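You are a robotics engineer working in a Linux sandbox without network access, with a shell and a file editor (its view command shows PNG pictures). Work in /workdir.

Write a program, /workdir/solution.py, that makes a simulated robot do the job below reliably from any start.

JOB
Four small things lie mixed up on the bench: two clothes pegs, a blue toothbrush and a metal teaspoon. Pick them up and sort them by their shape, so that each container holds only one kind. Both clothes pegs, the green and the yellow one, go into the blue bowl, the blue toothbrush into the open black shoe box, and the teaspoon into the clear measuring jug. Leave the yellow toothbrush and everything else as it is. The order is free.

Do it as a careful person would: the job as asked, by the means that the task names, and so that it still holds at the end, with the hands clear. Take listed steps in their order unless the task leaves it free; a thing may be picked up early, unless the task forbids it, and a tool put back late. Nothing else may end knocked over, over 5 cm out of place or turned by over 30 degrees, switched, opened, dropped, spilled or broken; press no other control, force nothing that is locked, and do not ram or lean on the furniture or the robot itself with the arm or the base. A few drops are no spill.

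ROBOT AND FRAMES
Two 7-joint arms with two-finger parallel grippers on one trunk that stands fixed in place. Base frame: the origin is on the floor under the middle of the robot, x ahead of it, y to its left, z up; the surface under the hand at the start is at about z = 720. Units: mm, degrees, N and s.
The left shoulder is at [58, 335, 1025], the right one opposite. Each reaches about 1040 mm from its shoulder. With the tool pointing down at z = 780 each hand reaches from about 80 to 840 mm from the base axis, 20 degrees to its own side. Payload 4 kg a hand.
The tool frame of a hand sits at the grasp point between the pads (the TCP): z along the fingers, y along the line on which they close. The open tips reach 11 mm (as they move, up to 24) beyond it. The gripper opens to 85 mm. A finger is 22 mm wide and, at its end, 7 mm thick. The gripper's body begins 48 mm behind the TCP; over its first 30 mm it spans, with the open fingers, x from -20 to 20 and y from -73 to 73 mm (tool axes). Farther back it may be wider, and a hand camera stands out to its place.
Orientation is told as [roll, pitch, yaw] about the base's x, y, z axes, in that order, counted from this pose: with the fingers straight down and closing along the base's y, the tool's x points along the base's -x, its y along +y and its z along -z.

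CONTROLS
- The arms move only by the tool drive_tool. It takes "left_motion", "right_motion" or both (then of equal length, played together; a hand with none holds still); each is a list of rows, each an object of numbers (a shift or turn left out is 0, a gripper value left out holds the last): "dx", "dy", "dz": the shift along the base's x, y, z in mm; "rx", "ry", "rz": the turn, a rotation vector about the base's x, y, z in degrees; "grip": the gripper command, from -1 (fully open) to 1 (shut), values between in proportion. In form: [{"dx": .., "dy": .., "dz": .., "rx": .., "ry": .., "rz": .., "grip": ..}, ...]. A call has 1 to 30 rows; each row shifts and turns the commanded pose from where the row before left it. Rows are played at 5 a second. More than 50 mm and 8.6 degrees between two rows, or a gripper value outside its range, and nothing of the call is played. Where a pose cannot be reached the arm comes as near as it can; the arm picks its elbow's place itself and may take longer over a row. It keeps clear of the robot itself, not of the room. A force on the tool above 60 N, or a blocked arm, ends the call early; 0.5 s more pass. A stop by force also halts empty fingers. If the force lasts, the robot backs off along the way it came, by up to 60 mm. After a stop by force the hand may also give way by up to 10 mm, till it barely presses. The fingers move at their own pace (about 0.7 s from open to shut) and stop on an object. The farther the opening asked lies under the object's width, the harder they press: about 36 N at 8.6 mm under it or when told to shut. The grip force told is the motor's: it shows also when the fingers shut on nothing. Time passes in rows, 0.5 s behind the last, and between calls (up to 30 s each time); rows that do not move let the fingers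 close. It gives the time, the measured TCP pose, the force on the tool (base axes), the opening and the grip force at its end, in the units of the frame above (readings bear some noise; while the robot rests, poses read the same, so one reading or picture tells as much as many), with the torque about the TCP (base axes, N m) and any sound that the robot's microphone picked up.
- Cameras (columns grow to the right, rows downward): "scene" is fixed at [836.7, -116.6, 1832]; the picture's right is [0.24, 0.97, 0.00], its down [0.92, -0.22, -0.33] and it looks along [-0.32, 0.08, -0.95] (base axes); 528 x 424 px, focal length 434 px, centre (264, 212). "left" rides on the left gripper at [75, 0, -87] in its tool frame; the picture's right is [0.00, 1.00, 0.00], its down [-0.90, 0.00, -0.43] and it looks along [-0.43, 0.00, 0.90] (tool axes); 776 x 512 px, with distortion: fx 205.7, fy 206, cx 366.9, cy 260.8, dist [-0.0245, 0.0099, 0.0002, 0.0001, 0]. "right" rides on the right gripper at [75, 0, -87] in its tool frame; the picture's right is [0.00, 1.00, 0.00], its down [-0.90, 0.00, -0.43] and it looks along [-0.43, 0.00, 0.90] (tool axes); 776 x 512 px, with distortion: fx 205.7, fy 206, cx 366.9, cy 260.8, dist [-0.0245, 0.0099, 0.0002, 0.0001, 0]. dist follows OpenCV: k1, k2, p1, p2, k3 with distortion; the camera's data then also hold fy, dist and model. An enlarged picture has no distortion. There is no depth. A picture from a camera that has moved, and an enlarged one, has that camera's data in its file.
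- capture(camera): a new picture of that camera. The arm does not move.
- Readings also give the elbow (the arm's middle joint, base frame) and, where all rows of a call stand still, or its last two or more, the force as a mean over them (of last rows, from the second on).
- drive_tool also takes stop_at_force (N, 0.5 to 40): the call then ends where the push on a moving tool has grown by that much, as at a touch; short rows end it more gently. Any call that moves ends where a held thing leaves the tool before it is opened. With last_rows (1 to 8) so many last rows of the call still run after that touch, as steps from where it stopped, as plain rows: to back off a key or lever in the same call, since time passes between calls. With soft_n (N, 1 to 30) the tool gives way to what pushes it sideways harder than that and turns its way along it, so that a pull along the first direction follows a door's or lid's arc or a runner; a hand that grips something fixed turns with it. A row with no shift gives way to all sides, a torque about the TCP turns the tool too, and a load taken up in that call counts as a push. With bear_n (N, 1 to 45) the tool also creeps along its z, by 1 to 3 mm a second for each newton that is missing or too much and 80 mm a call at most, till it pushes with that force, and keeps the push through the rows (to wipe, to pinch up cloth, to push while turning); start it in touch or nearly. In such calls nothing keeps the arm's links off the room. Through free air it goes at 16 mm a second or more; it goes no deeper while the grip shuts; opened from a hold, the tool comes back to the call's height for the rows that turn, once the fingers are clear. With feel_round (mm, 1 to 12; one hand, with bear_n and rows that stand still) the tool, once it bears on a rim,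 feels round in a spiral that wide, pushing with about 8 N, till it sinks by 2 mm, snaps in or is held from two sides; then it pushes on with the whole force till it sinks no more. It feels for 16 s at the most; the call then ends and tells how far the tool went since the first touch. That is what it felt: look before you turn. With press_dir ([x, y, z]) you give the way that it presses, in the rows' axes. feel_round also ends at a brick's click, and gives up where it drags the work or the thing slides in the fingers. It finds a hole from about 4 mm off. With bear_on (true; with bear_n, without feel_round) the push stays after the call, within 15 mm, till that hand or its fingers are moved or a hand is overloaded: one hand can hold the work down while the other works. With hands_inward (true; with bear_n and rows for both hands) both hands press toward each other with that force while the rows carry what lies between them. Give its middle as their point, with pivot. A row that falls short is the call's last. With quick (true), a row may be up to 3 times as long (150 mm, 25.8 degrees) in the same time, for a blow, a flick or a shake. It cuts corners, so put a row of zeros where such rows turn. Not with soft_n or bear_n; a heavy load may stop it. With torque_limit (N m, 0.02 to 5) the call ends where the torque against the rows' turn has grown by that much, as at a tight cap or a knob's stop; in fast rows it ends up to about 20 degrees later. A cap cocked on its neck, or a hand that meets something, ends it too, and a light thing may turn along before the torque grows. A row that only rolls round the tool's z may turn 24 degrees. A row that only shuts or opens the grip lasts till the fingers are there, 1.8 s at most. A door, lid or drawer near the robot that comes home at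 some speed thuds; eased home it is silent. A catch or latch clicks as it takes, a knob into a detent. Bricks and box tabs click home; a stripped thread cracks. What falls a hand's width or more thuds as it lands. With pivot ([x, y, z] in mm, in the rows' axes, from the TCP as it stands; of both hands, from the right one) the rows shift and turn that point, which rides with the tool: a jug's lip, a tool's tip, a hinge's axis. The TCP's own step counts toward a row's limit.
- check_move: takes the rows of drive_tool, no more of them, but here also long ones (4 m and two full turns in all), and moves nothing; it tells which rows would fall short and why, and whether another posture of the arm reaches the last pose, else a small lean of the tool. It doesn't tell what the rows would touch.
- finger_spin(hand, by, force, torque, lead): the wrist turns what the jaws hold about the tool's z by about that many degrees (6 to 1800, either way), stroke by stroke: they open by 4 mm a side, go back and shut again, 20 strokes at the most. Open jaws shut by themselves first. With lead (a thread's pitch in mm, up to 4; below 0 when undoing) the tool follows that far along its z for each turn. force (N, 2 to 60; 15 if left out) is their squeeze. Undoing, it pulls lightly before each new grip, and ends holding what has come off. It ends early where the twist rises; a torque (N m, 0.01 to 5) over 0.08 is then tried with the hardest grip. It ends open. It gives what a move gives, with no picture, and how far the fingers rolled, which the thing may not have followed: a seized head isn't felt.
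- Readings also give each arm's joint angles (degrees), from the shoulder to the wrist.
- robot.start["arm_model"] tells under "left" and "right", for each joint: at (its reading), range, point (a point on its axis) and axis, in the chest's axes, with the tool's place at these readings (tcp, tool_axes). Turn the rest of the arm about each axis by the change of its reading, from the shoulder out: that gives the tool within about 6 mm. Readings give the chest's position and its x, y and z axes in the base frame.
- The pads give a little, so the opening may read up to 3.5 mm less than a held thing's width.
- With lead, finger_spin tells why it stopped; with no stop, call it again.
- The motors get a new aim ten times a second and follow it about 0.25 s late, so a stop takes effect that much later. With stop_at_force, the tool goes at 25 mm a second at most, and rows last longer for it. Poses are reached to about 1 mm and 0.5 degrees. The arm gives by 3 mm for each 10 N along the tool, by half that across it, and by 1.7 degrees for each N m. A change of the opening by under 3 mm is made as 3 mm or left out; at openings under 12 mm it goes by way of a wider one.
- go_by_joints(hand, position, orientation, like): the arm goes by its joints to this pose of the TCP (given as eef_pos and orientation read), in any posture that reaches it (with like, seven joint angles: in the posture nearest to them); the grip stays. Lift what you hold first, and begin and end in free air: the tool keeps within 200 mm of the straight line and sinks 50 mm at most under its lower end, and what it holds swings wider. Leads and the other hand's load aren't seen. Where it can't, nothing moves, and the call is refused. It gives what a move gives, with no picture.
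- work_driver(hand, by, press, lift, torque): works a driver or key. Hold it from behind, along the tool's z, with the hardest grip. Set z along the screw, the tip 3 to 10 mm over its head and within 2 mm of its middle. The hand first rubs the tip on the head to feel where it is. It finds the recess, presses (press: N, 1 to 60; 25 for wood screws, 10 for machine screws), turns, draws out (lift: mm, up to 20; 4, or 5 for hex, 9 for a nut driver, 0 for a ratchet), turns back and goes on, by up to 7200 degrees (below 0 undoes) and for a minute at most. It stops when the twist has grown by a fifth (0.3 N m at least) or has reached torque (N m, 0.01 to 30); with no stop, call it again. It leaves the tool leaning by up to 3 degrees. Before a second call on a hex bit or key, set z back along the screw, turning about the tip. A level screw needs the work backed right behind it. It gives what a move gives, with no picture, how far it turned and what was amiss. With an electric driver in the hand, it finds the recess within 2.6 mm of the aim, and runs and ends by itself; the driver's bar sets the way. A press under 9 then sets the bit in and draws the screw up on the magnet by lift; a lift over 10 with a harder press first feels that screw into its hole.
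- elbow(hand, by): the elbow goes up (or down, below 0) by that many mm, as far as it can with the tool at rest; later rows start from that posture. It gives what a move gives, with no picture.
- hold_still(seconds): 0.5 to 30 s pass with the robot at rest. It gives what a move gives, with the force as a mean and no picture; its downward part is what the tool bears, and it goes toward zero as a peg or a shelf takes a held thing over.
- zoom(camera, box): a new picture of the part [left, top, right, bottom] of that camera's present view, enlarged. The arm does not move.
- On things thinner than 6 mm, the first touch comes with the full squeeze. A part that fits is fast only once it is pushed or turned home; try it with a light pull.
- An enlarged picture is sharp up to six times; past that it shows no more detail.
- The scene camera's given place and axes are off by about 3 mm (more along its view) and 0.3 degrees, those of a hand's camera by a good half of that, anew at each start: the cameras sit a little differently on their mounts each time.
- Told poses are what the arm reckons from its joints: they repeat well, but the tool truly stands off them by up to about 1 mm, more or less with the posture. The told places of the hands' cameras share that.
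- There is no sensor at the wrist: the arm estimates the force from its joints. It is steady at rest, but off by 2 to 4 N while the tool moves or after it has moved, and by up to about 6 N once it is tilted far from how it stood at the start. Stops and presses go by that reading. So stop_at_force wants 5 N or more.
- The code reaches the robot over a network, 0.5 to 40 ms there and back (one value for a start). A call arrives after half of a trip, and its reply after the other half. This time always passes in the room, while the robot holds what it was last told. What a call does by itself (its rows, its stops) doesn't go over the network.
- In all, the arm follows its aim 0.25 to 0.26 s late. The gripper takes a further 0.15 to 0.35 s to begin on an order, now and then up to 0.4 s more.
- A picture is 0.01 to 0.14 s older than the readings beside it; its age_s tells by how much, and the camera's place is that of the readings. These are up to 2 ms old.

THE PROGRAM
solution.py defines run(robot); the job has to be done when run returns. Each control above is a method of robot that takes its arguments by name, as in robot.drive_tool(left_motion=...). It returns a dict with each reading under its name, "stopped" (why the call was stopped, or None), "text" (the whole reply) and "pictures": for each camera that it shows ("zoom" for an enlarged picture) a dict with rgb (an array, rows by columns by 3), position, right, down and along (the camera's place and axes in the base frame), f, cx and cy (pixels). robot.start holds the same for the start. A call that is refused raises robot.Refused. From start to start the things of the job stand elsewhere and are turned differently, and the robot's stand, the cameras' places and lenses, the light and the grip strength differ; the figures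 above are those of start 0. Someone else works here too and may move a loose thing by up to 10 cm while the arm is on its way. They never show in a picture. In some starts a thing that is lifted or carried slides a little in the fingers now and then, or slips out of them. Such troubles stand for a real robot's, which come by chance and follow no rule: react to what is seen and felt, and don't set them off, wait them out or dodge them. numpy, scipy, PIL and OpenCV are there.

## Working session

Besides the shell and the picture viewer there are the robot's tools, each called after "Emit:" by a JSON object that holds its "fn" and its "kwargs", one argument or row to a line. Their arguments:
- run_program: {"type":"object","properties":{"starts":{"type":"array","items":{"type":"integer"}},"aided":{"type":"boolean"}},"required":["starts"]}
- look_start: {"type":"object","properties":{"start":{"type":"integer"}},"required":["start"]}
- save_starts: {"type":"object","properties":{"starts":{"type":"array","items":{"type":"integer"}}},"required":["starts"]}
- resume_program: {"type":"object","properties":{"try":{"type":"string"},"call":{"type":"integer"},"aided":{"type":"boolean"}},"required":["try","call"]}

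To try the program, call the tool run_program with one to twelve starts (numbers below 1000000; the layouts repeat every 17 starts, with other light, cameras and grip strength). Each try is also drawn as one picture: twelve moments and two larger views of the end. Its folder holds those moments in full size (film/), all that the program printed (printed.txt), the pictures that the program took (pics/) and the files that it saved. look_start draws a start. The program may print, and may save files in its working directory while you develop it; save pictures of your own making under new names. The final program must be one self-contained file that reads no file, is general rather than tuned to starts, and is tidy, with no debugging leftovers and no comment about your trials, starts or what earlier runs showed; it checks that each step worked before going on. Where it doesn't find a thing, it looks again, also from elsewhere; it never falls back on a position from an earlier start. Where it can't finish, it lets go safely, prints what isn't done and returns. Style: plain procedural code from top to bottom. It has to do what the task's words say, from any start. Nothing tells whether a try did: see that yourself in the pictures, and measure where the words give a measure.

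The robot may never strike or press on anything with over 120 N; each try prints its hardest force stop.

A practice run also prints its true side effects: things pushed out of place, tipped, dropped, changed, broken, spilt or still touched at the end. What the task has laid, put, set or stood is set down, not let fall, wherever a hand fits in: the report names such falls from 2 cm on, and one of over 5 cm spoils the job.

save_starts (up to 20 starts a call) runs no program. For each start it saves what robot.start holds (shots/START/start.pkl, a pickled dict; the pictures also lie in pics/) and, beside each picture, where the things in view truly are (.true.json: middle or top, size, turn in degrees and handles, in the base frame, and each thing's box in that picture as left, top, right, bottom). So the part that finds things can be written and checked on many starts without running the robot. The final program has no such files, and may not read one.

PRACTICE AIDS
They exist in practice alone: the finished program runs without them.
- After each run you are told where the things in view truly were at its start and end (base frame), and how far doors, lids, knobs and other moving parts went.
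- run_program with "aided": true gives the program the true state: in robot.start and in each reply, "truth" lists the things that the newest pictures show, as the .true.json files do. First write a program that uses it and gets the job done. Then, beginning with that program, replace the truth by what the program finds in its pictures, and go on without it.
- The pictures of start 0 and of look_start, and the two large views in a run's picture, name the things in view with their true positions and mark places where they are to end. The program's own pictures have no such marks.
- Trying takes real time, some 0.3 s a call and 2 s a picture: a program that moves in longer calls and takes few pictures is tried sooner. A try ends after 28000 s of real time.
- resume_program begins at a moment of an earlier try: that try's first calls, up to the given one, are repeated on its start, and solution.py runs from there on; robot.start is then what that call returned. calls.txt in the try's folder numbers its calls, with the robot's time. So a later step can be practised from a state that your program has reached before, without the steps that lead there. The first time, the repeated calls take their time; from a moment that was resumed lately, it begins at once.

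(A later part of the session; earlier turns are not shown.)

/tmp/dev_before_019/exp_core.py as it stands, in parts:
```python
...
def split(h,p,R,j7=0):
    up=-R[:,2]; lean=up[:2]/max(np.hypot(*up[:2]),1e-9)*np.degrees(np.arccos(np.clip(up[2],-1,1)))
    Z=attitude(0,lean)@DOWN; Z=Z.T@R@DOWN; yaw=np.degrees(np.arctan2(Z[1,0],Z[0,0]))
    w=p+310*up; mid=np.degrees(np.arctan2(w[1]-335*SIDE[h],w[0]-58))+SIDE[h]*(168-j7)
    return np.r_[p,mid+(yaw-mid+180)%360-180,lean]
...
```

```bash
cd /workdir && sed -n 620,1190p solution.py
```

```text
def release_opening(grasp):
    return min(grasp['width'] + 10, 85)


def plan_set_downs(cell, hand, name, grasp, goal, most_drop):
    """Poses in which to let go of the held thing, best first: in its container, or else on a free spot."""
    front = cell['bounds'][0][0]
    if goal == 'jug':
        spots, slopes = lattice([-4, -10, -16, -22], [0]), [58, 52, 64, 70]
    elif goal:
        spots, slopes = lattice([0, -10, 10], [0, -12, 12, -30, 30]), [0, -12, 12, -22, 22]
    else:
        spots, slopes = lattice(np.arange(front + 50, 620, 25), np.arange(-225, 301, 25)), [0]
    spots = spots.reshape(-1, 2)
    choice, yaw, slope, drop = lattice(range(len(spots)), np.arange(0, 360, 15), slopes,
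                                       np.arange(0, most_drop + 1, 5)).reshape(-1, 4).T
    spots = spots[choice.astype(int)]
    axes = turned('z', yaw) @ turned('y', slope) @ grasp['tilt']
    middles = cell['fixtures'][goal][:2] + np.einsum('nij,nj->ni', turned('z', yaw)[:, :2, :2], spots) if goal else spots
    points = hand_points(release_opening(grasp))
    lowest = (axes[:, 2] @ np.r_[grasp['shape'], points].T).min(1)
    positions = np.c_[middles - axes[:, :2] @ grasp['centre'], BENCH + FLOOR[goal] + drop - lowest]

    # The wrist is best kept over the bench's middle, where nothing tall stands.
    outward = np.linalg.norm((positions - WRIST * axes[..., 2])[:, :2] - MIDDLE, axis=1)
    cost = abs(slope - slopes[0]) / 12 + drop / 3 + np.maximum(outward - 300, 0) / 80
    if goal in ('bowl', 'box'):
        cost += np.linalg.norm(spots, axis=1) / 20
    if goal == 'box':
        cost += abs(wrap(yaw - cell['fixtures'][goal][2], 180)) / 30
    if not goal:
        # A free spot is well on the bench and leaves room for the best grasp.
        needed = positions[:, None] + grasp['needs'] @ axes.transpose(0, 2, 1)
        cost += np.maximum([70, 70, 95] - room(cell, needed, None, name), 0).max(1) / 6
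        cost += np.linalg.norm(needed[:, -1, :2] - MIDDLE + [0, 30], axis=1) / 100
        inward = positions[:, 0] + (axes[:, 0] @ grasp['shape'].T).min(1) - front
        cost += np.where(inward < 35, np.inf, np.maximum(90 - inward, 0) / 40)
    slack = np.r_[np.zeros(len(points)), np.full(len(grasp['shape']), 10 if goal == 'bowl' else 3)]
    points = np.c_[np.r_[points, grasp['shape']], slack]
    return [{'cost': total, 'position': positions[k], 'axes': axes[k], 'middle': middles[k]}
            for total, k in best_poses(cell, hand, positions, axes, cost, points, goal, name)]


# ---------------------------------------------------------------- moving

def pose(cell, hand):
    turn = Rotation.from_euler('xyz', cell['now'][hand + '_orientation'], degrees=True)
    return np.array(cell['now'][hand + '_eef_pos'], float), turn.as_matrix() @ TOOL_DOWN


def opening_of(cell, hand):
    return cell['now'][hand + '_gripper_width']


def waypoint(hand, position, axes, last_joint=0.0):
    """A pose as (x, y, z, yaw, tilt about x, tilt about y), with the yaw counted within the last joint's range."""
    yaw, middle = wrist_roll(hand, position, axes)
    middle -= SIDE[hand] * last_joint
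    tilt = Rotation.from_matrix(axes @ TOOL_DOWN @ turned('z', -yaw)).as_rotvec(degrees=True)
    return np.r_[position, middle + wrap(yaw - middle), tilt[:2]]


def here(cell, hand):
    return waypoint(hand, *pose(cell, hand), cell['now'][hand + '_joint angles'][6])


def axes_along(way):
    tilts = Rotation.from_rotvec(np.c_[way[:, 4:], np.zeros(len(way))], degrees=True).as_matrix()
    return tilts @ turned('z', way[:, 3]) @ TOOL_DOWN


def rows_through(corners, shift=40.0, turn=7.2):
    """Rows that lead straight from each waypoint to the next, in steps of at most this size."""
    way = [corners[0]]
    for end in corners[1:]:
        leg = end - way[-1]
        count = np.ceil(max(np.linalg.norm(leg[:3]) / shift, np.linalg.norm(leg[3:]) / turn, 0.1))
        way += list(np.linspace(way[-1], end, int(count) + 1)[1:])
    way = np.array(way)
    axes = axes_along(way)
    turns = Rotation.from_matrix(axes[1:] @ axes[:-1].transpose(0, 2, 1)).as_rotvec(degrees=True)
    steps = np.c_[np.diff(way[:, :3], axis=0), turns]
    return [dict(zip(('dx', 'dy', 'dz', 'rx', 'ry', 'rz'), step)) for step in steps.tolist()]


def drive(cell, hand, rows, **options):
    """Play rows; tells whether they ran to their end."""
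    for first in range(0, len(rows), 30):
        cell['now'] = cell['robot'].drive_tool(**{hand + '_motion': rows[first:first + 30]}, **options)
        if cell['now']['stopped']:
            return False
    return True


def set_opening(cell, hand, opening):
    drive(cell, hand, [{'grip': 1 - opening / 42.5}])


def shift_hand(cell, hand, shift, step=40.0, **options):
    start = here(cell, hand)
    return drive(cell, hand, rows_through([start, start + np.r_[shift, 0, 0, 0]], step), **options)


def rise(cell, hand):
    shift_hand(cell, hand, UP * max(CRUISE - pose(cell, hand)[0][2], 0), 25)


def feel_to(cell, hand, position, axes):
    """Go slowly and straight to a pose, but stop at a touch; tells whether the hand got there."""
    start, end = here(cell, hand), waypoint(hand, position, axes)
    end[3] = start[3] + wrap(end[3] - start[3])
    drive(cell, hand, rows_through([start, end], 10), stop_at_force=9)
    return np.linalg.norm(pose(cell, hand)[0] - position) < 4


def route(cell, hand, position, axes):
    """Waypoints up and across to over a pose, so high that the hand and its load clear every rim."""
    start, end = here(cell, hand), waypoint(hand, position, axes)
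    load = cell['load'].get(hand, {'shape': np.zeros((0, 3)), 'hang': 0.0})
    heights = axes_along(np.linspace(start, end, 12))[:, 2] @ np.r_[hand_points(30), load['shape']].T
    lowest = min(heights.min(), -load['hang'])
    corners = np.array([start, start, end])
    corners[1:, 2] = np.maximum(corners[1:, 2], max(CRUISE, BENCH + max(RIM.values()) + 25 - lowest))
    return corners


def swing(cell, hand, x, y, z, yaw):
    """Go by the joints to an upright pose high over the bench, ending with the elbow up and the arm untwisted."""
    outward = SIDE[hand] * bearing([x, y] - SHOULDER[hand])
    like = np.array([-outward, 15, 0, 95, 0, 70, wrap(180 + outward - SIDE[hand] * yaw)])
    try:
        cell['now'] = cell['robot'].go_by_joints(hand=hand, position=[x, y, z], orientation=[0, 0, wrap(yaw)],
                                                 like=like.tolist())
    except cell['robot'].Refused as refusal:
        print(f'The {hand} arm keeps its posture: {refusal}')


def arm_twist(cell, hand):
    return abs(cell['now'][hand + '_joint angles'][2])


def travel(cell, hand, position, axes):
    """Take the hand to over a pose; tells whether it got there. An arm that stays short starts afresh from its side."""
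    for attempt in range(3):
        if attempt == 2 and pose(cell, hand)[0][2] > CRUISE - 30:
            swing(cell, hand, *PARK[hand])
        corners = route(cell, hand, position, axes)
        if not drive(cell, hand, rows_through(corners)):
            return False
        now, now_axes = pose(cell, hand)
        if np.linalg.norm(now - corners[-1, :3]) < 5 and Rotation.from_matrix(now_axes @ axes.T).magnitude() < 0.04:
            return True
    return False


def first_reachable(cell, hand, plans):
    """The first of these plans whose pose the arm can truly get to, or None."""
    for plan in plans:
        corners = route(cell, hand, plan['position'], plan['axes'])
        rows = rows_through([*corners, waypoint(hand, plan['position'], plan['axes'])], 120, 22)
        answer = cell['robot'].check_move(**{hand + '_motion': rows[:30]})['text']
        if 'fall short' not in answer:
            return plan
    return None


def park(cell, hand):
    """Put the hand aside, clear of the bench and of the scene camera's view."""
    position, axes = np.array(PARK[hand][:3], float), turned('z', PARK[hand][3]) @ TOOL_DOWN
    if np.linalg.norm(pose(cell, hand)[0] - position) > 15:
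        travel(cell, hand, position, axes)
        if arm_twist(cell, hand) > 60:
            swing(cell, hand, *PARK[hand])


# ---------------------------------------------------------------- looking

def is_sorted(cell, name):
    return name in cell['things'] and holder(cell, cell['things'][name]['place'][:2]) == GOAL[name]


def sight(cell, view, name):
    """Look for a thing in a view: on the bench, within the arms' reach, and not where it was sought in vain."""
    distances = [np.linalg.norm(view['cells'] - shoulder, axis=-1) for shoulder in SHOULDER.values()]
    allowed = over_bench(view, cell['bounds'], [20, -25]) & (np.minimum(*distances) < 780)
    allowed &= np.linalg.norm(view['cells'] - MIDDLE, axis=-1) < 560
    for container in set(GOAL.values()) & set(cell['fixtures']):
        allowed |= wall_distance(container, cell['fixtures'][container], view['cells']) < -10
    if view['from'] == 'scene':
        for spot in cell['in vain'][name]:
            allowed &= np.linalg.norm(view['cells'] - spot, axis=-1) > 60
    return find_thing(view, name, view['fixtures'], allowed)


def along_arm(cell, hand):
    """Points from the shoulder over the elbow and the wrist to the TCP."""
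    position, axes = pose(cell, hand)
    shoulder, wrist = np.r_[SHOULDER[hand], SHOULDER_Z], position - WRIST * axes[:, 2]
    joints = np.array([shoulder, cell['now'][hand + '_elbow'], wrist, position])
    return np.linspace(joints[:-1], joints[1:], 7).reshape(-1, 3)


def survey(cell):
    """With both hands parked, find the fixtures and the things in the scene camera's view."""
    for hand in SIDE:
        park(cell, hand)
    rows, columns = cell['robot'].start['pictures']['scene']['rgb'].shape[:2]
    boxes = [[left, top, left + columns // 2, top + rows // 2] for left in (0, columns // 2) for top in (0, rows // 2)]
    pictures = [cell['robot'].zoom(camera='scene', box=box)['pictures']['zoom'] for box in boxes]
    arms = np.r_[along_arm(cell, 'left'), along_arm(cell, 'right')]
    view = top_view(pictures, AREA_LOW, AREA_HIGH, 1.5, cell['tone']['scene'], arms=arms)
    view.update({'from': 'scene', 'fixtures': dict(cell['fixtures'])})
    cell['bounds'] = bench_bounds(view)
    for name in RIM:
        known = cell['fixtures'].get(name)
        place = find_fixture(view, name, *cell['bounds'], known, 0.55 if name == 'rack' else 0.85)
        if place is not None:
            view['fixtures'][name] = place
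            # A known place may come from a hand's camera, which is the more exact.
            if known is None or np.linalg.norm(place[:2] - known[:2]) > 25:
                cell['fixtures'][name] = place
    cell['clutter'] = find_clutter(view, cell['bounds'], view['fixtures'])
    for name in GOAL:
        thing = sight(cell, view, name)
        if thing and (thing['whole'] or not is_sorted(cell, name)):
            cell['things'][name] = thing
        elif not is_sorted(cell, name):
            cell['things'].pop(name, None)


def hover(cell, hand, xy, yaws=np.arange(0.0, 360, 15), z=CRUISE):
    """Hold the hand's camera over a point, at the one of these yaws that is easiest for the arm."""
    axes = turned('z', yaws) @ TOOL_DOWN
    outward = xy - 0.85 * LENS[0] * axes[:, :2, 0] - MIDDLE
    outward = MIDDLE + outward * 500 / np.maximum(np.linalg.norm(outward, axis=1, keepdims=True), 500) - SHOULDER[hand]
    wanted = np.linalg.norm(outward, axis=1)
    distance = np.clip(wanted, 220, np.sqrt(704 ** 2 - (z + WRIST - SHOULDER_Z) ** 2))
    positions = np.c_[SHOULDER[hand] + outward * (distance / wanted)[:, None], np.full(len(yaws), z)]
    yaw, middle = wrist_roll(hand, positions, axes)
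    roll = wrap(yaw - middle)
    cost = (abs(wanted - distance) / 10 + abs(middle + roll - here(cell, hand)[3]) / 90
            + np.maximum(abs(roll) - 120, 0) / 20
            + np.maximum(np.linalg.norm(positions[:, :2] - MIDDLE, axis=1) - 400, 0) / 20)
    park(cell, 'left' if hand == 'right' else 'right')
    best = np.argmin(cost)
    if not travel(cell, hand, positions[best], axes[best]):
        return
    if arm_twist(cell, hand) > 60:
        park(cell, hand)
        swing(cell, hand, *(positions[best] + 60 * UP).tolist(), float(yaws[best]))
        travel(cell, hand, positions[best], axes[best])
    elif arm_twist(cell, hand) > 25:
        cell['now'] = cell['robot'].elbow(hand=hand, by=200)


def take_picture(cell, hand, box=None):
    """A picture from a hand's camera, or an enlarged part of it, with the camera's place corrected."""
    robot = cell['robot']
    reply = robot.zoom(camera=hand, box=box) if box else robot.capture(camera=hand)
    picture = reply['pictures']['zoom' if box else hand]
    return {**picture, 'position': picture['position'] + pose(cell, hand)[1] @ cell['mount'].get(hand, np.zeros(3))}


def shoot(cell, hand, xy):
    """An enlarged picture around a point, then the whole picture."""
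    whole = take_picture(cell, hand)
    square = spread(np.r_[xy, here(cell, hand)[3]], lattice([-115, 115], [-115, 115]).reshape(-1, 2))
    pixels = np.clip(project(whole, np.c_[square, np.full(4, BENCH)]), 0, whole['rgb'].shape[1::-1])
    box = np.r_[pixels.min(0), pixels.max(0)].astype(int)
    return [take_picture(cell, hand, box.tolist()), whole] if min(box[2:] - box[:2]) > 40 else [whole]


def hand_view(cell, hand, pictures, xy, radius, step):
    grip = pose(cell, hand)[1], opening_of(cell, hand)
    view = top_view(pictures, xy - radius, xy + radius, step, cell['tone'][hand], grip)
    return {**view, 'from': hand, 'fixtures': cell['fixtures']}


def locate(cell, hand, picture, name):
    """A container's place in a hand's picture, near where it was last seen; None if that does not show it."""
    known = cell['fixtures'].get(name)
    xy = picture['position'][:2] if known is None else known[:2]
    view = hand_view(cell, hand, [picture], picture['position'][:2], 560, 2.5)
    return find_fixture(view, name, xy - 160, xy + 160, known, 0.85 if known is None else 0.55)


def look_around(cell, hand, xy, name):
    """From where the hand is, note what lies around a point. Gives the named thing if it is seen."""
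    pictures = shoot(cell, hand, xy)
    for container in WALL:
        if container not in cell['fixtures'] or wall_distance(container, cell['fixtures'][container], xy) < 100:
            place = locate(cell, hand, pictures[-1], container)
            if place is not None:
                cell['fixtures'][container] = place
    view = hand_view(cell, hand, pictures, xy, 210, 1.0)
    seen = {other: sight(cell, view, other) for other in GOAL}
    jug = cell['fixtures'].get('jug')
    if not seen['teaspoon'] and jug is not None and np.linalg.norm(jug[:2] - xy) < 30:
        if metal_in_jug(view, jug):
            seen['teaspoon'] = {'place': jug, 'whole': False}
    cell['things'].update({other: thing for other, thing in seen.items() if thing and (thing['whole'] or other == name)})
    return seen.get(name)


def inspect(cell, hand, name):
    """Find a thing's exact place from above; tells whether it was seen."""
    spots = []
    for _ in range(3):
        xy = cell['things'][name]['place'][:2]
        spots.append(xy)
        hover(cell, hand, xy)
        thing = look_around(cell, hand, xy, name)
        if thing is None:
            cell['in vain'][name] += spots
            del cell['things'][name]
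            return False
        if thing['whole'] and np.linalg.norm(thing['place'][:2] - xy) < 45:
            break
    if hand not in cell['mount'] and thing['whole']:
        calibrate(cell, hand, name)
    return True


def calibrate(cell, hand, name):
    """Seen from two opposite yaws, a thing seems to shift by twice the error of the camera's place."""
    first, first_axes = cell['things'][name]['place'], pose(cell, hand)[1]
    hover(cell, hand, first[:2], here(cell, hand)[3:4] + 180)
    thing = look_around(cell, hand, first[:2], name)
    if thing and thing['whole'] and np.linalg.norm(thing['place'][:2] - first[:2]) < 16:
        error = np.r_[first[:2] - thing['place'][:2], 0] / 2
        cell['mount'][hand] = -error @ first_axes
        look_around(cell, hand, first[:2], name)


def nearer_hand(xy):
    return 'left' if xy[1] > 0 else 'right'


def check_container(cell, hand, name):
    """Look into a thing's container; tells whether it lies there."""
    xy = cell['fixtures'][GOAL[name]][:2]
    hover(cell, hand, xy)
    cell['things'].pop(name, None)
    look_around(cell, hand, xy, name)
    return is_sorted(cell, name)


def search(cell, name):
    """Go over the bench with the hands' cameras till a thing is found, or from higher up a container."""
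    spots = SEARCH_SPOTS + [cell['bounds'][0][0], 0]
    if name in GOAL and 'box' in cell['fixtures']:
        # The box hides the bench in front of it from the scene camera.
        spots = np.vstack([cell['fixtures']['box'][:2] - [HALF['box'][0] + 40, 0], spots])
    for xy in spots - [0, 80 * cell['missed'].count(name)]:
        if name in cell['things'] or name in cell['fixtures']:
            return
        hover(cell, nearer_hand(xy), xy, z=CRUISE if name in GOAL else CRUISE + 190)
        look_around(cell, nearer_hand(xy), xy, name)


# ---------------------------------------------------------------- the job

def holding(cell, hand, grasp):
    return max(1.5, grasp['width'] - 14) < opening_of(cell, hand) < grasp['width'] + 6


def let_go(cell, hand, opening):
    set_opening(cell, hand, opening)
    cell['load'].pop(hand, None)
    rise(cell, hand)


def put_back(cell, hand):
    """If the hand still holds its thing, lay that where it was taken from."""
    grasp = cell['load'][hand]
    if holding(cell, hand, grasp):
        travel(cell, hand, grasp['position'], grasp['axes'])
        feel_to(cell, hand, grasp['position'], grasp['axes'])
    let_go(cell, hand, release_opening(grasp))


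def worst_grasp(cell, name):
    """The cost over which a thing is rather dragged clear first; it grows with each drag."""
    return 10 + 5 * cell['dragged'].count(name)


def choose_hand(cell, name):
    """The hand with the better grasp and the nearer container; for a hemmed-in thing, the nearer hand."""
    costs = {}
    for hand in SIDE:
        grasps = plan_grasps(cell, hand, name)
        if grasps and grasps[0]['cost'] < worst_grasp(cell, name):
            span = np.linalg.norm(cell['fixtures'][GOAL[name]][:2] - SHOULDER[hand])
            across = -SIDE[hand] * cell['fixtures'][GOAL[name]][1]
            costs[hand] = grasps[0]['cost'] + span / 200 + min(max(across - 150, 0) / 20, 6)
        else:
            costs[hand] = worst_grasp(cell, name) + np.linalg.norm(cell['things'][name]['place'][:2] - SHOULDER[hand]) / 50
        costs[hand] += 5 * cell['failed'].count((name, hand))
    return min(costs, key=costs.get)


def drag(cell, hand, name):
    """Draw a hemmed-in thing into the open under the shut fingers; tells whether that could be tried."""
    plan = first_reachable(cell, hand, plan_drags(cell, hand, name))
    if plan is None:
        return False
    set_opening(cell, hand, 0)
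    if travel(cell, hand, plan['position'], plan['axes']) and feel_to(cell, hand, plan['position'] + 8 * UP, plan['axes']):
        shift_hand(cell, hand, -16 * UP, 2, stop_at_force=7)
        shift_hand(cell, hand, plan['shift'], 4, bear_n=12, press_dir=[0, 0, -1])
        cell['things'][name]['place'][:2] += plan['shift'][:2]
    cell['pressed'].append(plan['contact'])
    rise(cell, hand)
    return True


def pick(cell, hand, name):
    """Take a thing up. Gives the grasp, or None with the hand empty and clear."""
    grasp = first_reachable(cell, hand, plan_grasps(cell, hand, name))
    if grasp is None or grasp['cost'] > worst_grasp(cell, name):
        cell['dragged'].append(name)
        if drag(cell, hand, name):
            return None
    if grasp is None:
        cell['failed'].append((name, hand))
        park(cell, hand)
        return None
    place, axes = cell['things'][name]['place'], grasp['axes']
    set_opening(cell, hand, grasp['opening'])
    if not (travel(cell, hand, grasp['position'], axes) and feel_to(cell, hand, grasp['position'] + 5 * UP, axes)):
        let_go(cell, hand, grasp['opening'])
        return None

    # It may have been moved meanwhile. Where a doubt has once proved idle, the hand goes on.
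    picture = take_picture(cell, hand)
    doubted = cell['doubted'].pop(name, None)
    there = still_there(hand_view(cell, hand, [picture], place[:2], 130, 0.8), name, place)
    if not there and (doubted is None or np.linalg.norm(doubted[:2] - place[:2]) > 8):
        cell['doubted'][name] = place
        let_go(cell, hand, grasp['opening'])
        return None

    # Feel for the surface, and allow for the tips growing longer as they shut.
    shift_hand(cell, hand, -(grasp['closing'] + 13) * UP, 2, stop_at_force=7)
    if grasp['closing'] > 1.5:
        shift_hand(cell, hand, grasp['closing'] * UP)
    set_opening(cell, hand, max(grasp['width'] - 20, 0))
    if not holding(cell, hand, grasp):
        let_go(cell, hand, grasp['opening'])
        return None
    cell['load'][hand] = grasp
    del cell['things'][name]
    return grasp


def leave_edge(cell, hand, name, grasp):
    """Lift the held thing a little and, as far as there is room, bring it in from the bench's front edge."""
    position, axes = pose(cell, hand)
    points = position + np.r_[hand_points(grasp['width']), grasp['shape']] @ axes.T
    shifts = lattice(np.arange(10, cell['bounds'][0][0] + 150 - position[0], 10), [0], [30]).reshape(-1, 3)
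    free = np.cumprod([room(cell, points + shift, None, name).min() > 12 for shift in shifts]) > 0
    if free.any() and shift_hand(cell, hand, 30 * UP):
        shift_hand(cell, hand, [shifts[free][-1, 0], 0, 0], 25)


def set_down(cell, hand, name, grasp, goal, most_drop):
    """Lower the held thing and let go of it; tells whether that was done."""
    plan = first_reachable(cell, hand, plan_set_downs(cell, hand, name, grasp, goal, most_drop))
    if plan is None or not travel(cell, hand, plan['position'], plan['axes']):
        return False

    # A container may have been moved: it is found anew from above, and again from just over its rim.
    position = plan['position']
    for height in [pose(cell, hand)[0][2] - position[2], RIM[goal] + 10] if goal else []:
        feel_to(cell, hand, position + height * UP, plan['axes'])
        place = locate(cell, hand, take_picture(cell, hand), goal)
        if place is not None:
            position = position + np.r_[place[:2] - cell['fixtures'][goal][:2], 0]
            cell['fixtures'][goal] = place
        if not holding(cell, hand, grasp) or np.linalg.norm(position - plan['position']) > 12:
            return False
    if holding(cell, hand, grasp):
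        feel_to(cell, hand, position + UP, plan['axes'])
    if not holding(cell, hand, grasp):
        return False

    # A touch that comes early once more is that of a thing which has swung down in the fingers.
    if np.linalg.norm(pose(cell, hand)[0] - position) > 16:
        grasp['early touches'] += 1
        if grasp['early touches'] > 1:
            grasp['hang'] = min(pose(cell, hand)[0][2] - BENCH, LENGTH[name])
        if not grasp['hang'] or goal in ('bowl', 'jug'):
            return False
    let_go(cell, hand, release_opening(grasp))
    cell['things'][name] = {'place': np.r_[plan['middle'], 0], 'whole': False}
    return True


def deliver(cell, name):
    """One go at bringing a thing into its container, or at least to a better spot to take it from."""
    hand = choose_hand(cell, name)
    grasp = inspect(cell, hand, name) and not is_sorted(cell, name) and pick(cell, hand, name)
    if not grasp:
        return
    leave_edge(cell, hand, name, grasp)
    most_drop = 15 if cell['moved'].count(name) < 2 else 35
    plans = plan_set_downs(cell, hand, name, grasp, GOAL[name], most_drop)
    if plans and plans[0]['cost'] < most_drop * 0.8:
        for _ in range(3):
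            if holding(cell, hand, grasp) and set_down(cell, hand, name, grasp, GOAL[name], most_drop):
                check_container(cell, hand, name)
                return
    if holding(cell, hand, grasp):
        cell['moved'].append(name)
        if cell['moved'].count(name) > 1:
            cell['failed'].append((name, hand))
    for _ in range(2):
        if holding(cell, hand, grasp) and set_down(cell, hand, name, grasp, None, 0):
            return
    put_back(cell, hand)
    survey(cell)


def unfinished(cell):
    """The things that are not in their containers and are still worth a go."""
    return [name for name, goal in GOAL.items() if goal in cell['fixtures'] and not is_sorted(cell, name)
            and cell['goes'].count(name) < MOST_GOES and cell['missed'].count(name) < MOST_SEARCHES]


def sort_all(cell):
    survey(cell)
    for container in WALL:
        search(cell, container)
    while unfinished(cell):
        name = unfinished(cell)[0]
        cell['goes'].append(name)
        if name not in cell['things']:
            survey(cell)
        if name not in cell['things']:
            check_container(cell, nearer_hand(cell['fixtures'][GOAL[name]]), name)
            search(cell, name)
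        if name not in cell['things']:
            cell['missed'].append(name)
        elif not is_sorted(cell, name):
            deliver(cell, name)
        if not unfinished(cell):
            survey(cell)


def run(robot):
    cell = {'robot': robot, 'now': robot.start, 'tone': {}, 'mount': {}, 'fixtures': {}, 'things': {}, 'load': {},
            'in vain': {name: [] for name in GOAL}, 'doubted': {},
            'goes': [], 'missed': [], 'failed': [], 'dragged': [], 'pressed': [], 'moved': []}
    for camera, picture in robot.start['pictures'].items():
        grip = (pose(cell, camera)[1], opening_of(cell, camera)) if camera in SIDE else None
        cell['tone'][camera] = bench_tone(picture, grip)
    for _ in range(3):
        try:
            sort_all(cell)
            break
        except robot.Refused as refusal:
            print('The robot refused a call:', refusal)
            for hand in list(cell['load']):
                put_back(cell, hand)
    for name, goal in GOAL.items():
        if not is_sorted(cell, name):
            print(f'Not done: the {name} is not in the {goal}.')
```

```bash
cd /workdir && python3 - <<'E'
import glob,re
m={'drive_tool':'d','go_by_joints':'G','zoom':'z','capture':'c','elbow':'e','check_move':'K'}
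for d in sorted(glob.glob('runs/043_*')):
    L=[l.split() for l in open(d+'/calls.txt')]
    s=''.join(m.get(l[3],'?') for l in L)
    print(d[-4:],L[-1][1],'surveys',s.count('zzzz'),'\n   ',s.replace('K',' K').replace('zzzz',' [SURVEY] '))
E
ls runs/043_start2048/pics | head -80
```

```text
2048 279.6 surveys 2 
    ddG [SURVEY] dczdeczcz Kdddcdd Kddcdcddddeczdcz Kdddcddd Kddcdcddddczddeczdczcz Kdddcddddd Kddcdcddddczdcz Kdddcdddcz Kdddcdddd Kdddddcz Kdddcdddd Kddcdcddddczd [SURVEY] 
2049 277.7 surveys 2 
    dd [SURVEY] deczdczcz Kdddcddddd Kddcdcddddczdcz Kdddcddddd Kddcdcddddczddeczdczcz Kdddcddddd Kddcdcddddczdcz Kdddcdd Kdddddecz Kdddcdddd Kddcdcddddeczd [SURVEY] 
2050 233.1 surveys 2 
    dd [SURVEY] deczdeczcz Kdddcddd Kddcdcddddczdecz Kdddcddddd KddcdcddddczdddGdczdczcz Kdddcddddd Kddcdcddddczdcz Kdddcdddd Kddcdcddddczd [SURVEY] 
2051 240.7 surveys 2 
    dd [SURVEY] dczdeczcz Kdddcddddd Kddcdcddddczdcz Kdddcddd Kddcdcddddczddczdczcz Kdddcddddd Kddcdcddddczdcz Kdddcdddd KddcdcdddddGGdczd [SURVEY] 
2052 216.7 surveys 2 
    dd [SURVEY] dczdeczcz Kdddcddd Kddcdcddddczdcz Kdddcddd Kddcdcddddczddczdeczcz Kdddcddddd Kddcdcddddczdcz Kdddcdd Kddcdcddddczd [SURVEY] 
2053 221.2 surveys 2 
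    dd [SURVEY] dczdczcz Kdddcddddd Kddcdcddddczdcz Kdddcddd Kddcdcddddeczddeczdeczcz Kdddcddddd Kddcdcddddczdcz Kdddcdddd Kdddcdcddddczd [SURVEY] 
2054 266.7 surveys 2 
    dd [SURVEY] ddGdczddczdczcz Kdddcdddczdcz Kdddcddd Kddcdcddddczdcz Kdddcddd Kddcdcddddczddeczdczdeczcz Kdddcddddd Kddcdcddddczdcz Kdddcdd Kddcdcddddczd [SURVEY] 
2055 257.8 surveys 2 
    dd [SURVEY] dczdeczcz Kdddcddd Kddcdcddddczdcz Kdddcddddd Kddcdcddddczddeczdeczcz Kdddcddddd Kddcdcddddczdcz Kdddcdddd KddcdcdddddGGdczd [SURVEY] 
2056 243.2 surveys 2 
    dd [SURVEY] dczdeczcz Kdddcdddczdcz Kdddcddddd Kddcdcddddeczdcz Kdddcddddd Kddcdcddddczddeczdczcz Kdddcddddd Kddcdcddddczdcz Kdddcdddd Kddcdcddddczd [SURVEY] 
2057 210.0 surveys 2 
    dd [SURVEY] deczdeczcz Kdddcddddd Kddcdcddddczdcz Kdddcddd Kddcdcddddczddczdeczcz Kdddcddddd Kddcdcddddczdcz Kdddcdd Kddcdcddddczd [SURVEY] 
2058 300.4 surveys 3 
    dd [SURVEY] deczdczcz Kdddcdd Kddcdcddddczdcz Kdddcddd Kdddddcz Kdddcddddddd [SURVEY] dcz Kdddcddddd Kddcdcddddczddczdczcz Kdddcddddd Kddcdcddddczdcz K Kdddcdddd Kddcdcddddczd [SURVEY] 
2059 264.0 surveys 2 
    dd [SURVEY] dczdeczcz Kdddcdddczdcz Kdddcdd Kddcdcddddczdcz Kdddcddddd KddcdcddddczdddGdczdczcz Kdddcddddd Kddcdcddddczdcz Kdddcdd Kddcdcddddeczd [SURVEY] 
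000_left.json
000_left.png
000_right.json
000_right.png
000_scene.json
000_scene.png
006_zoom.json
006_zoom.png
007_zoom.json
007_zoom.png
008_zoom.json
008_zoom.png
009_zoom.json
009_zoom.png
012_left.json
012_left.png
013_zoom.json
013_zoom.png
017_left.json
017_left.png
018_zoom.json
018_zoom.png
019_left.json
019_left.png
020_zoom.json
020_zoom.png
027_left.json
027_left.png
034_left.json
034_left.png
036_left.json
036_left.png
044_left.json
044_left.png
045_zoom.json
045_zoom.png
048_left.json
048_left.png
049_zoom.json
049_zoom.png
056_left.json
056_left.png
064_left.json
064_left.png
067_left.json
067_left.png
073_left.json
073_left.png
074_zoom.json
074_zoom.png
079_right.json
079_right.png
080_zoom.json
080_zoom.png
083_right.json
083_right.png
084_zoom.json
084_zoom.png
085_right.json
085_right.png
086_zoom.json
086_zoom.png
093_right.json
093_right.png
103_right.json
103_right.png
105_right.json
105_right.png
111_right.json
111_right.png
112_zoom.json
112_zoom.png
114_right.json
114_right.png
115_zoom.json
115_zoom.png
122_right.json
122_right.png
126_right.json
126_right.png
```

View /workdir/runs/043_start2058/film.png

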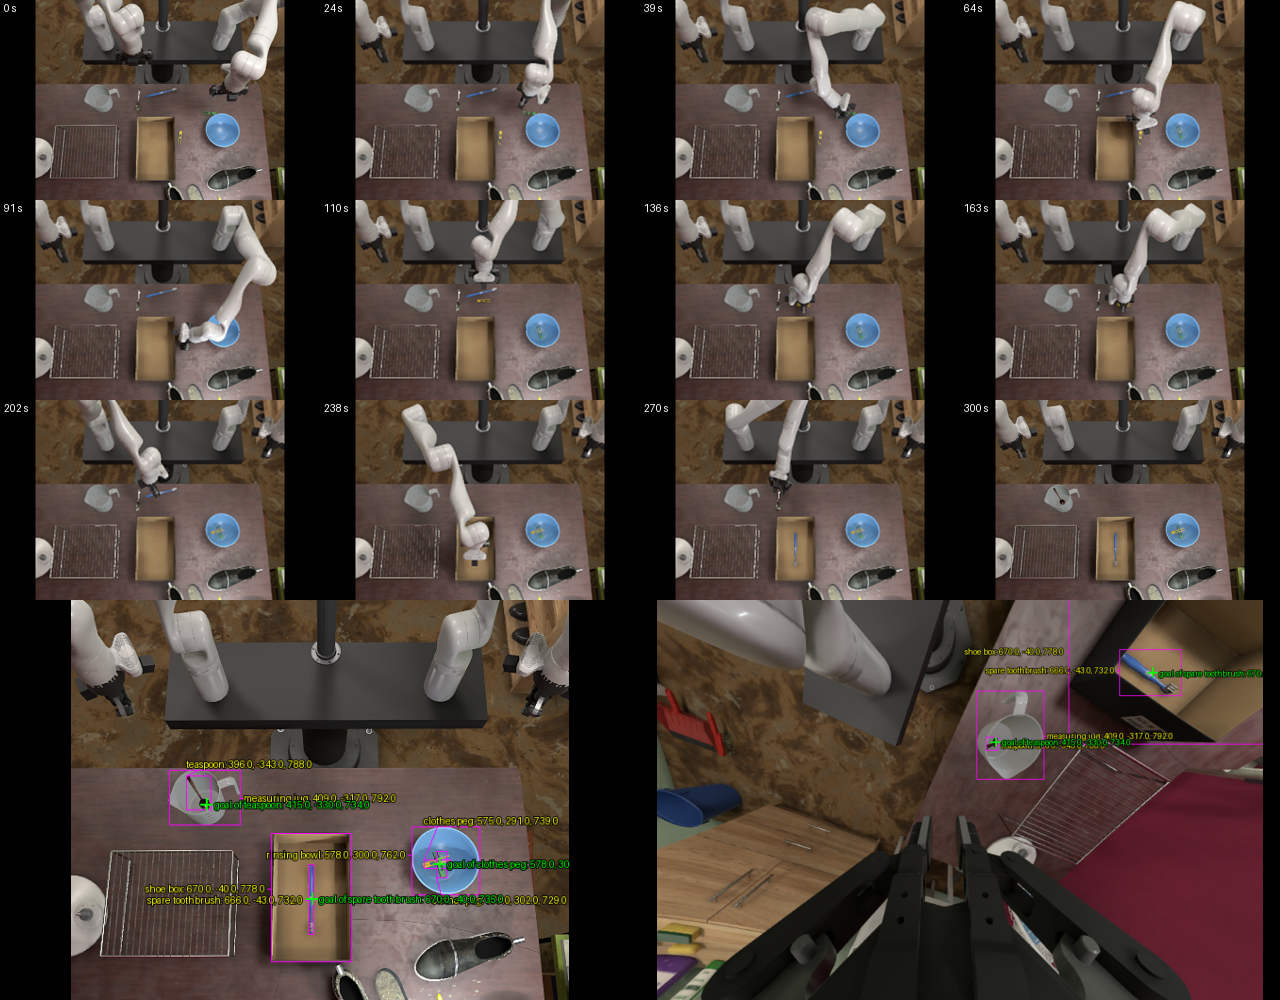

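```bash
cd /workdir && sed -n 36,90p runs/043_start2058/calls.txt | tr '\n' ';'; echo; ls runs/043_start2058/pics/*.png | xargs -n1 basename | tr '\n' ' '; ls runs/043_start2058/film
```

```text
36 64.5 s capture;37 64.5 s zoom;38 66.6 s check_move;39 68.3 s drive_tool;40 72.5 s drive_tool;41 80.4 s drive_tool;42 80.5 s capture;43 82.7 s drive_tool;44 83.5 s drive_tool;45 84.8 s drive_tool;46 91.5 s check_move;47 96.0 s drive_tool;48 104.2 s drive_tool;49 105.7 s drive_tool;50 107.9 s drive_tool;51 110.3 s drive_tool;52 110.3 s capture;53 110.4 s zoom;54 111.9 s check_move;55 113.5 s drive_tool;56 116.8 s drive_tool;57 124.6 s drive_tool;58 124.7 s capture;59 126.6 s drive_tool;60 127.9 s drive_tool;61 128.7 s drive_tool;62 129.7 s drive_tool;63 135.9 s drive_tool;64 137.9 s drive_tool;65 141.4 s drive_tool;66 141.4 s zoom;67 141.5 s zoom;68 141.5 s zoom;69 141.6 s zoom;70 150.1 s drive_tool;71 150.1 s capture;72 150.2 s zoom;73 151.9 s check_move;74 153.3 s drive_tool;75 154.8 s drive_tool;76 162.6 s drive_tool;77 162.6 s capture;78 164.6 s drive_tool;79 165.3 s drive_tool;80 166.7 s drive_tool;81 167.4 s drive_tool;82 168.2 s drive_tool;83 177.9 s check_move;84 181.1 s drive_tool;85 181.8 s drive_tool;86 181.9 s capture;87 185.2 s drive_tool;88 185.2 s capture;89 189.6 s drive_tool;90 190.8 s drive_tool;
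000_left.png 000_right.png 000_scene.png 004_zoom.png 005_zoom.png 006_zoom.png 007_zoom.png 011_left.png 012_zoom.png 015_left.png 016_zoom.png 017_left.png 018_zoom.png 025_left.png 032_left.png 034_left.png 040_left.png 041_zoom.png 044_left.png 045_zoom.png 052_left.png 065_left.png 066_zoom.png 073_left.png 082_zoom.png 083_zoom.png 084_zoom.png 085_zoom.png 088_left.png 089_zoom.png 095_left.png 105_left.png 107_left.png 113_left.png 114_zoom.png 118_right.png 119_zoom.png 121_right.png 122_zoom.png 123_right.png 124_zoom.png 131_right.png 141_right.png 143_right.png 149_right.png 150_zoom.png 152_right.png 153_zoom.png 160_right.png 168_right.png 171_right.png 176_right.png 177_zoom.png 180_zoom.png 181_zoom.png 182_zoom.png 183_zoom.png 00_0s.png
01_24s.png
02_39s.png
03_64s.png
04_91s.png
05_110s.png
06_136s.png
07_163s.png
08_202s.png
09_238s.png
10_270s.png
11_300s.png
```

```bash
cd /workdir && python3 - <<'E'
from PIL import Image
d='runs/043_start2058/'
ims=[Image.open(d+'pics/066_zoom.png'),Image.open(d+'pics/073_left.png'),Image.open(d+'film/06_136s.png'),Image.open(d+'pics/089_zoom.png')]
W=Image.new('RGB',(1400,1000))
for i,im in enumerate(ims):
    im=im.convert('RGB'); im.thumbnail((700,500)); W.paste(im,((i%2)*700,(i//2)*500))
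W.save('/tmp/m2058.png')
E
```

```text
(no output)
```

View /tmp/m2058.png

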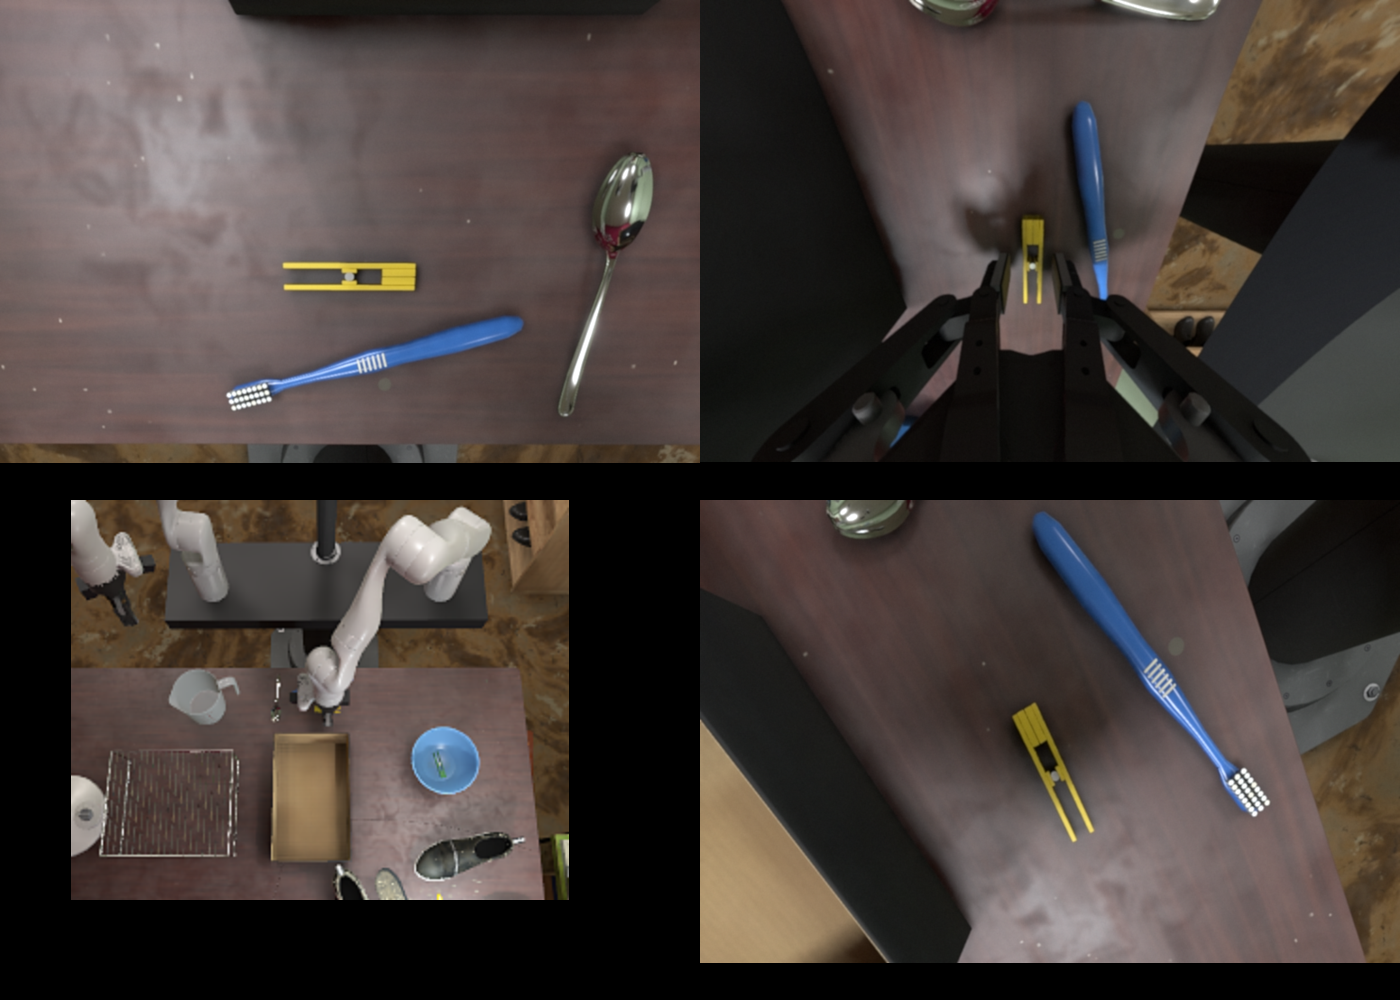

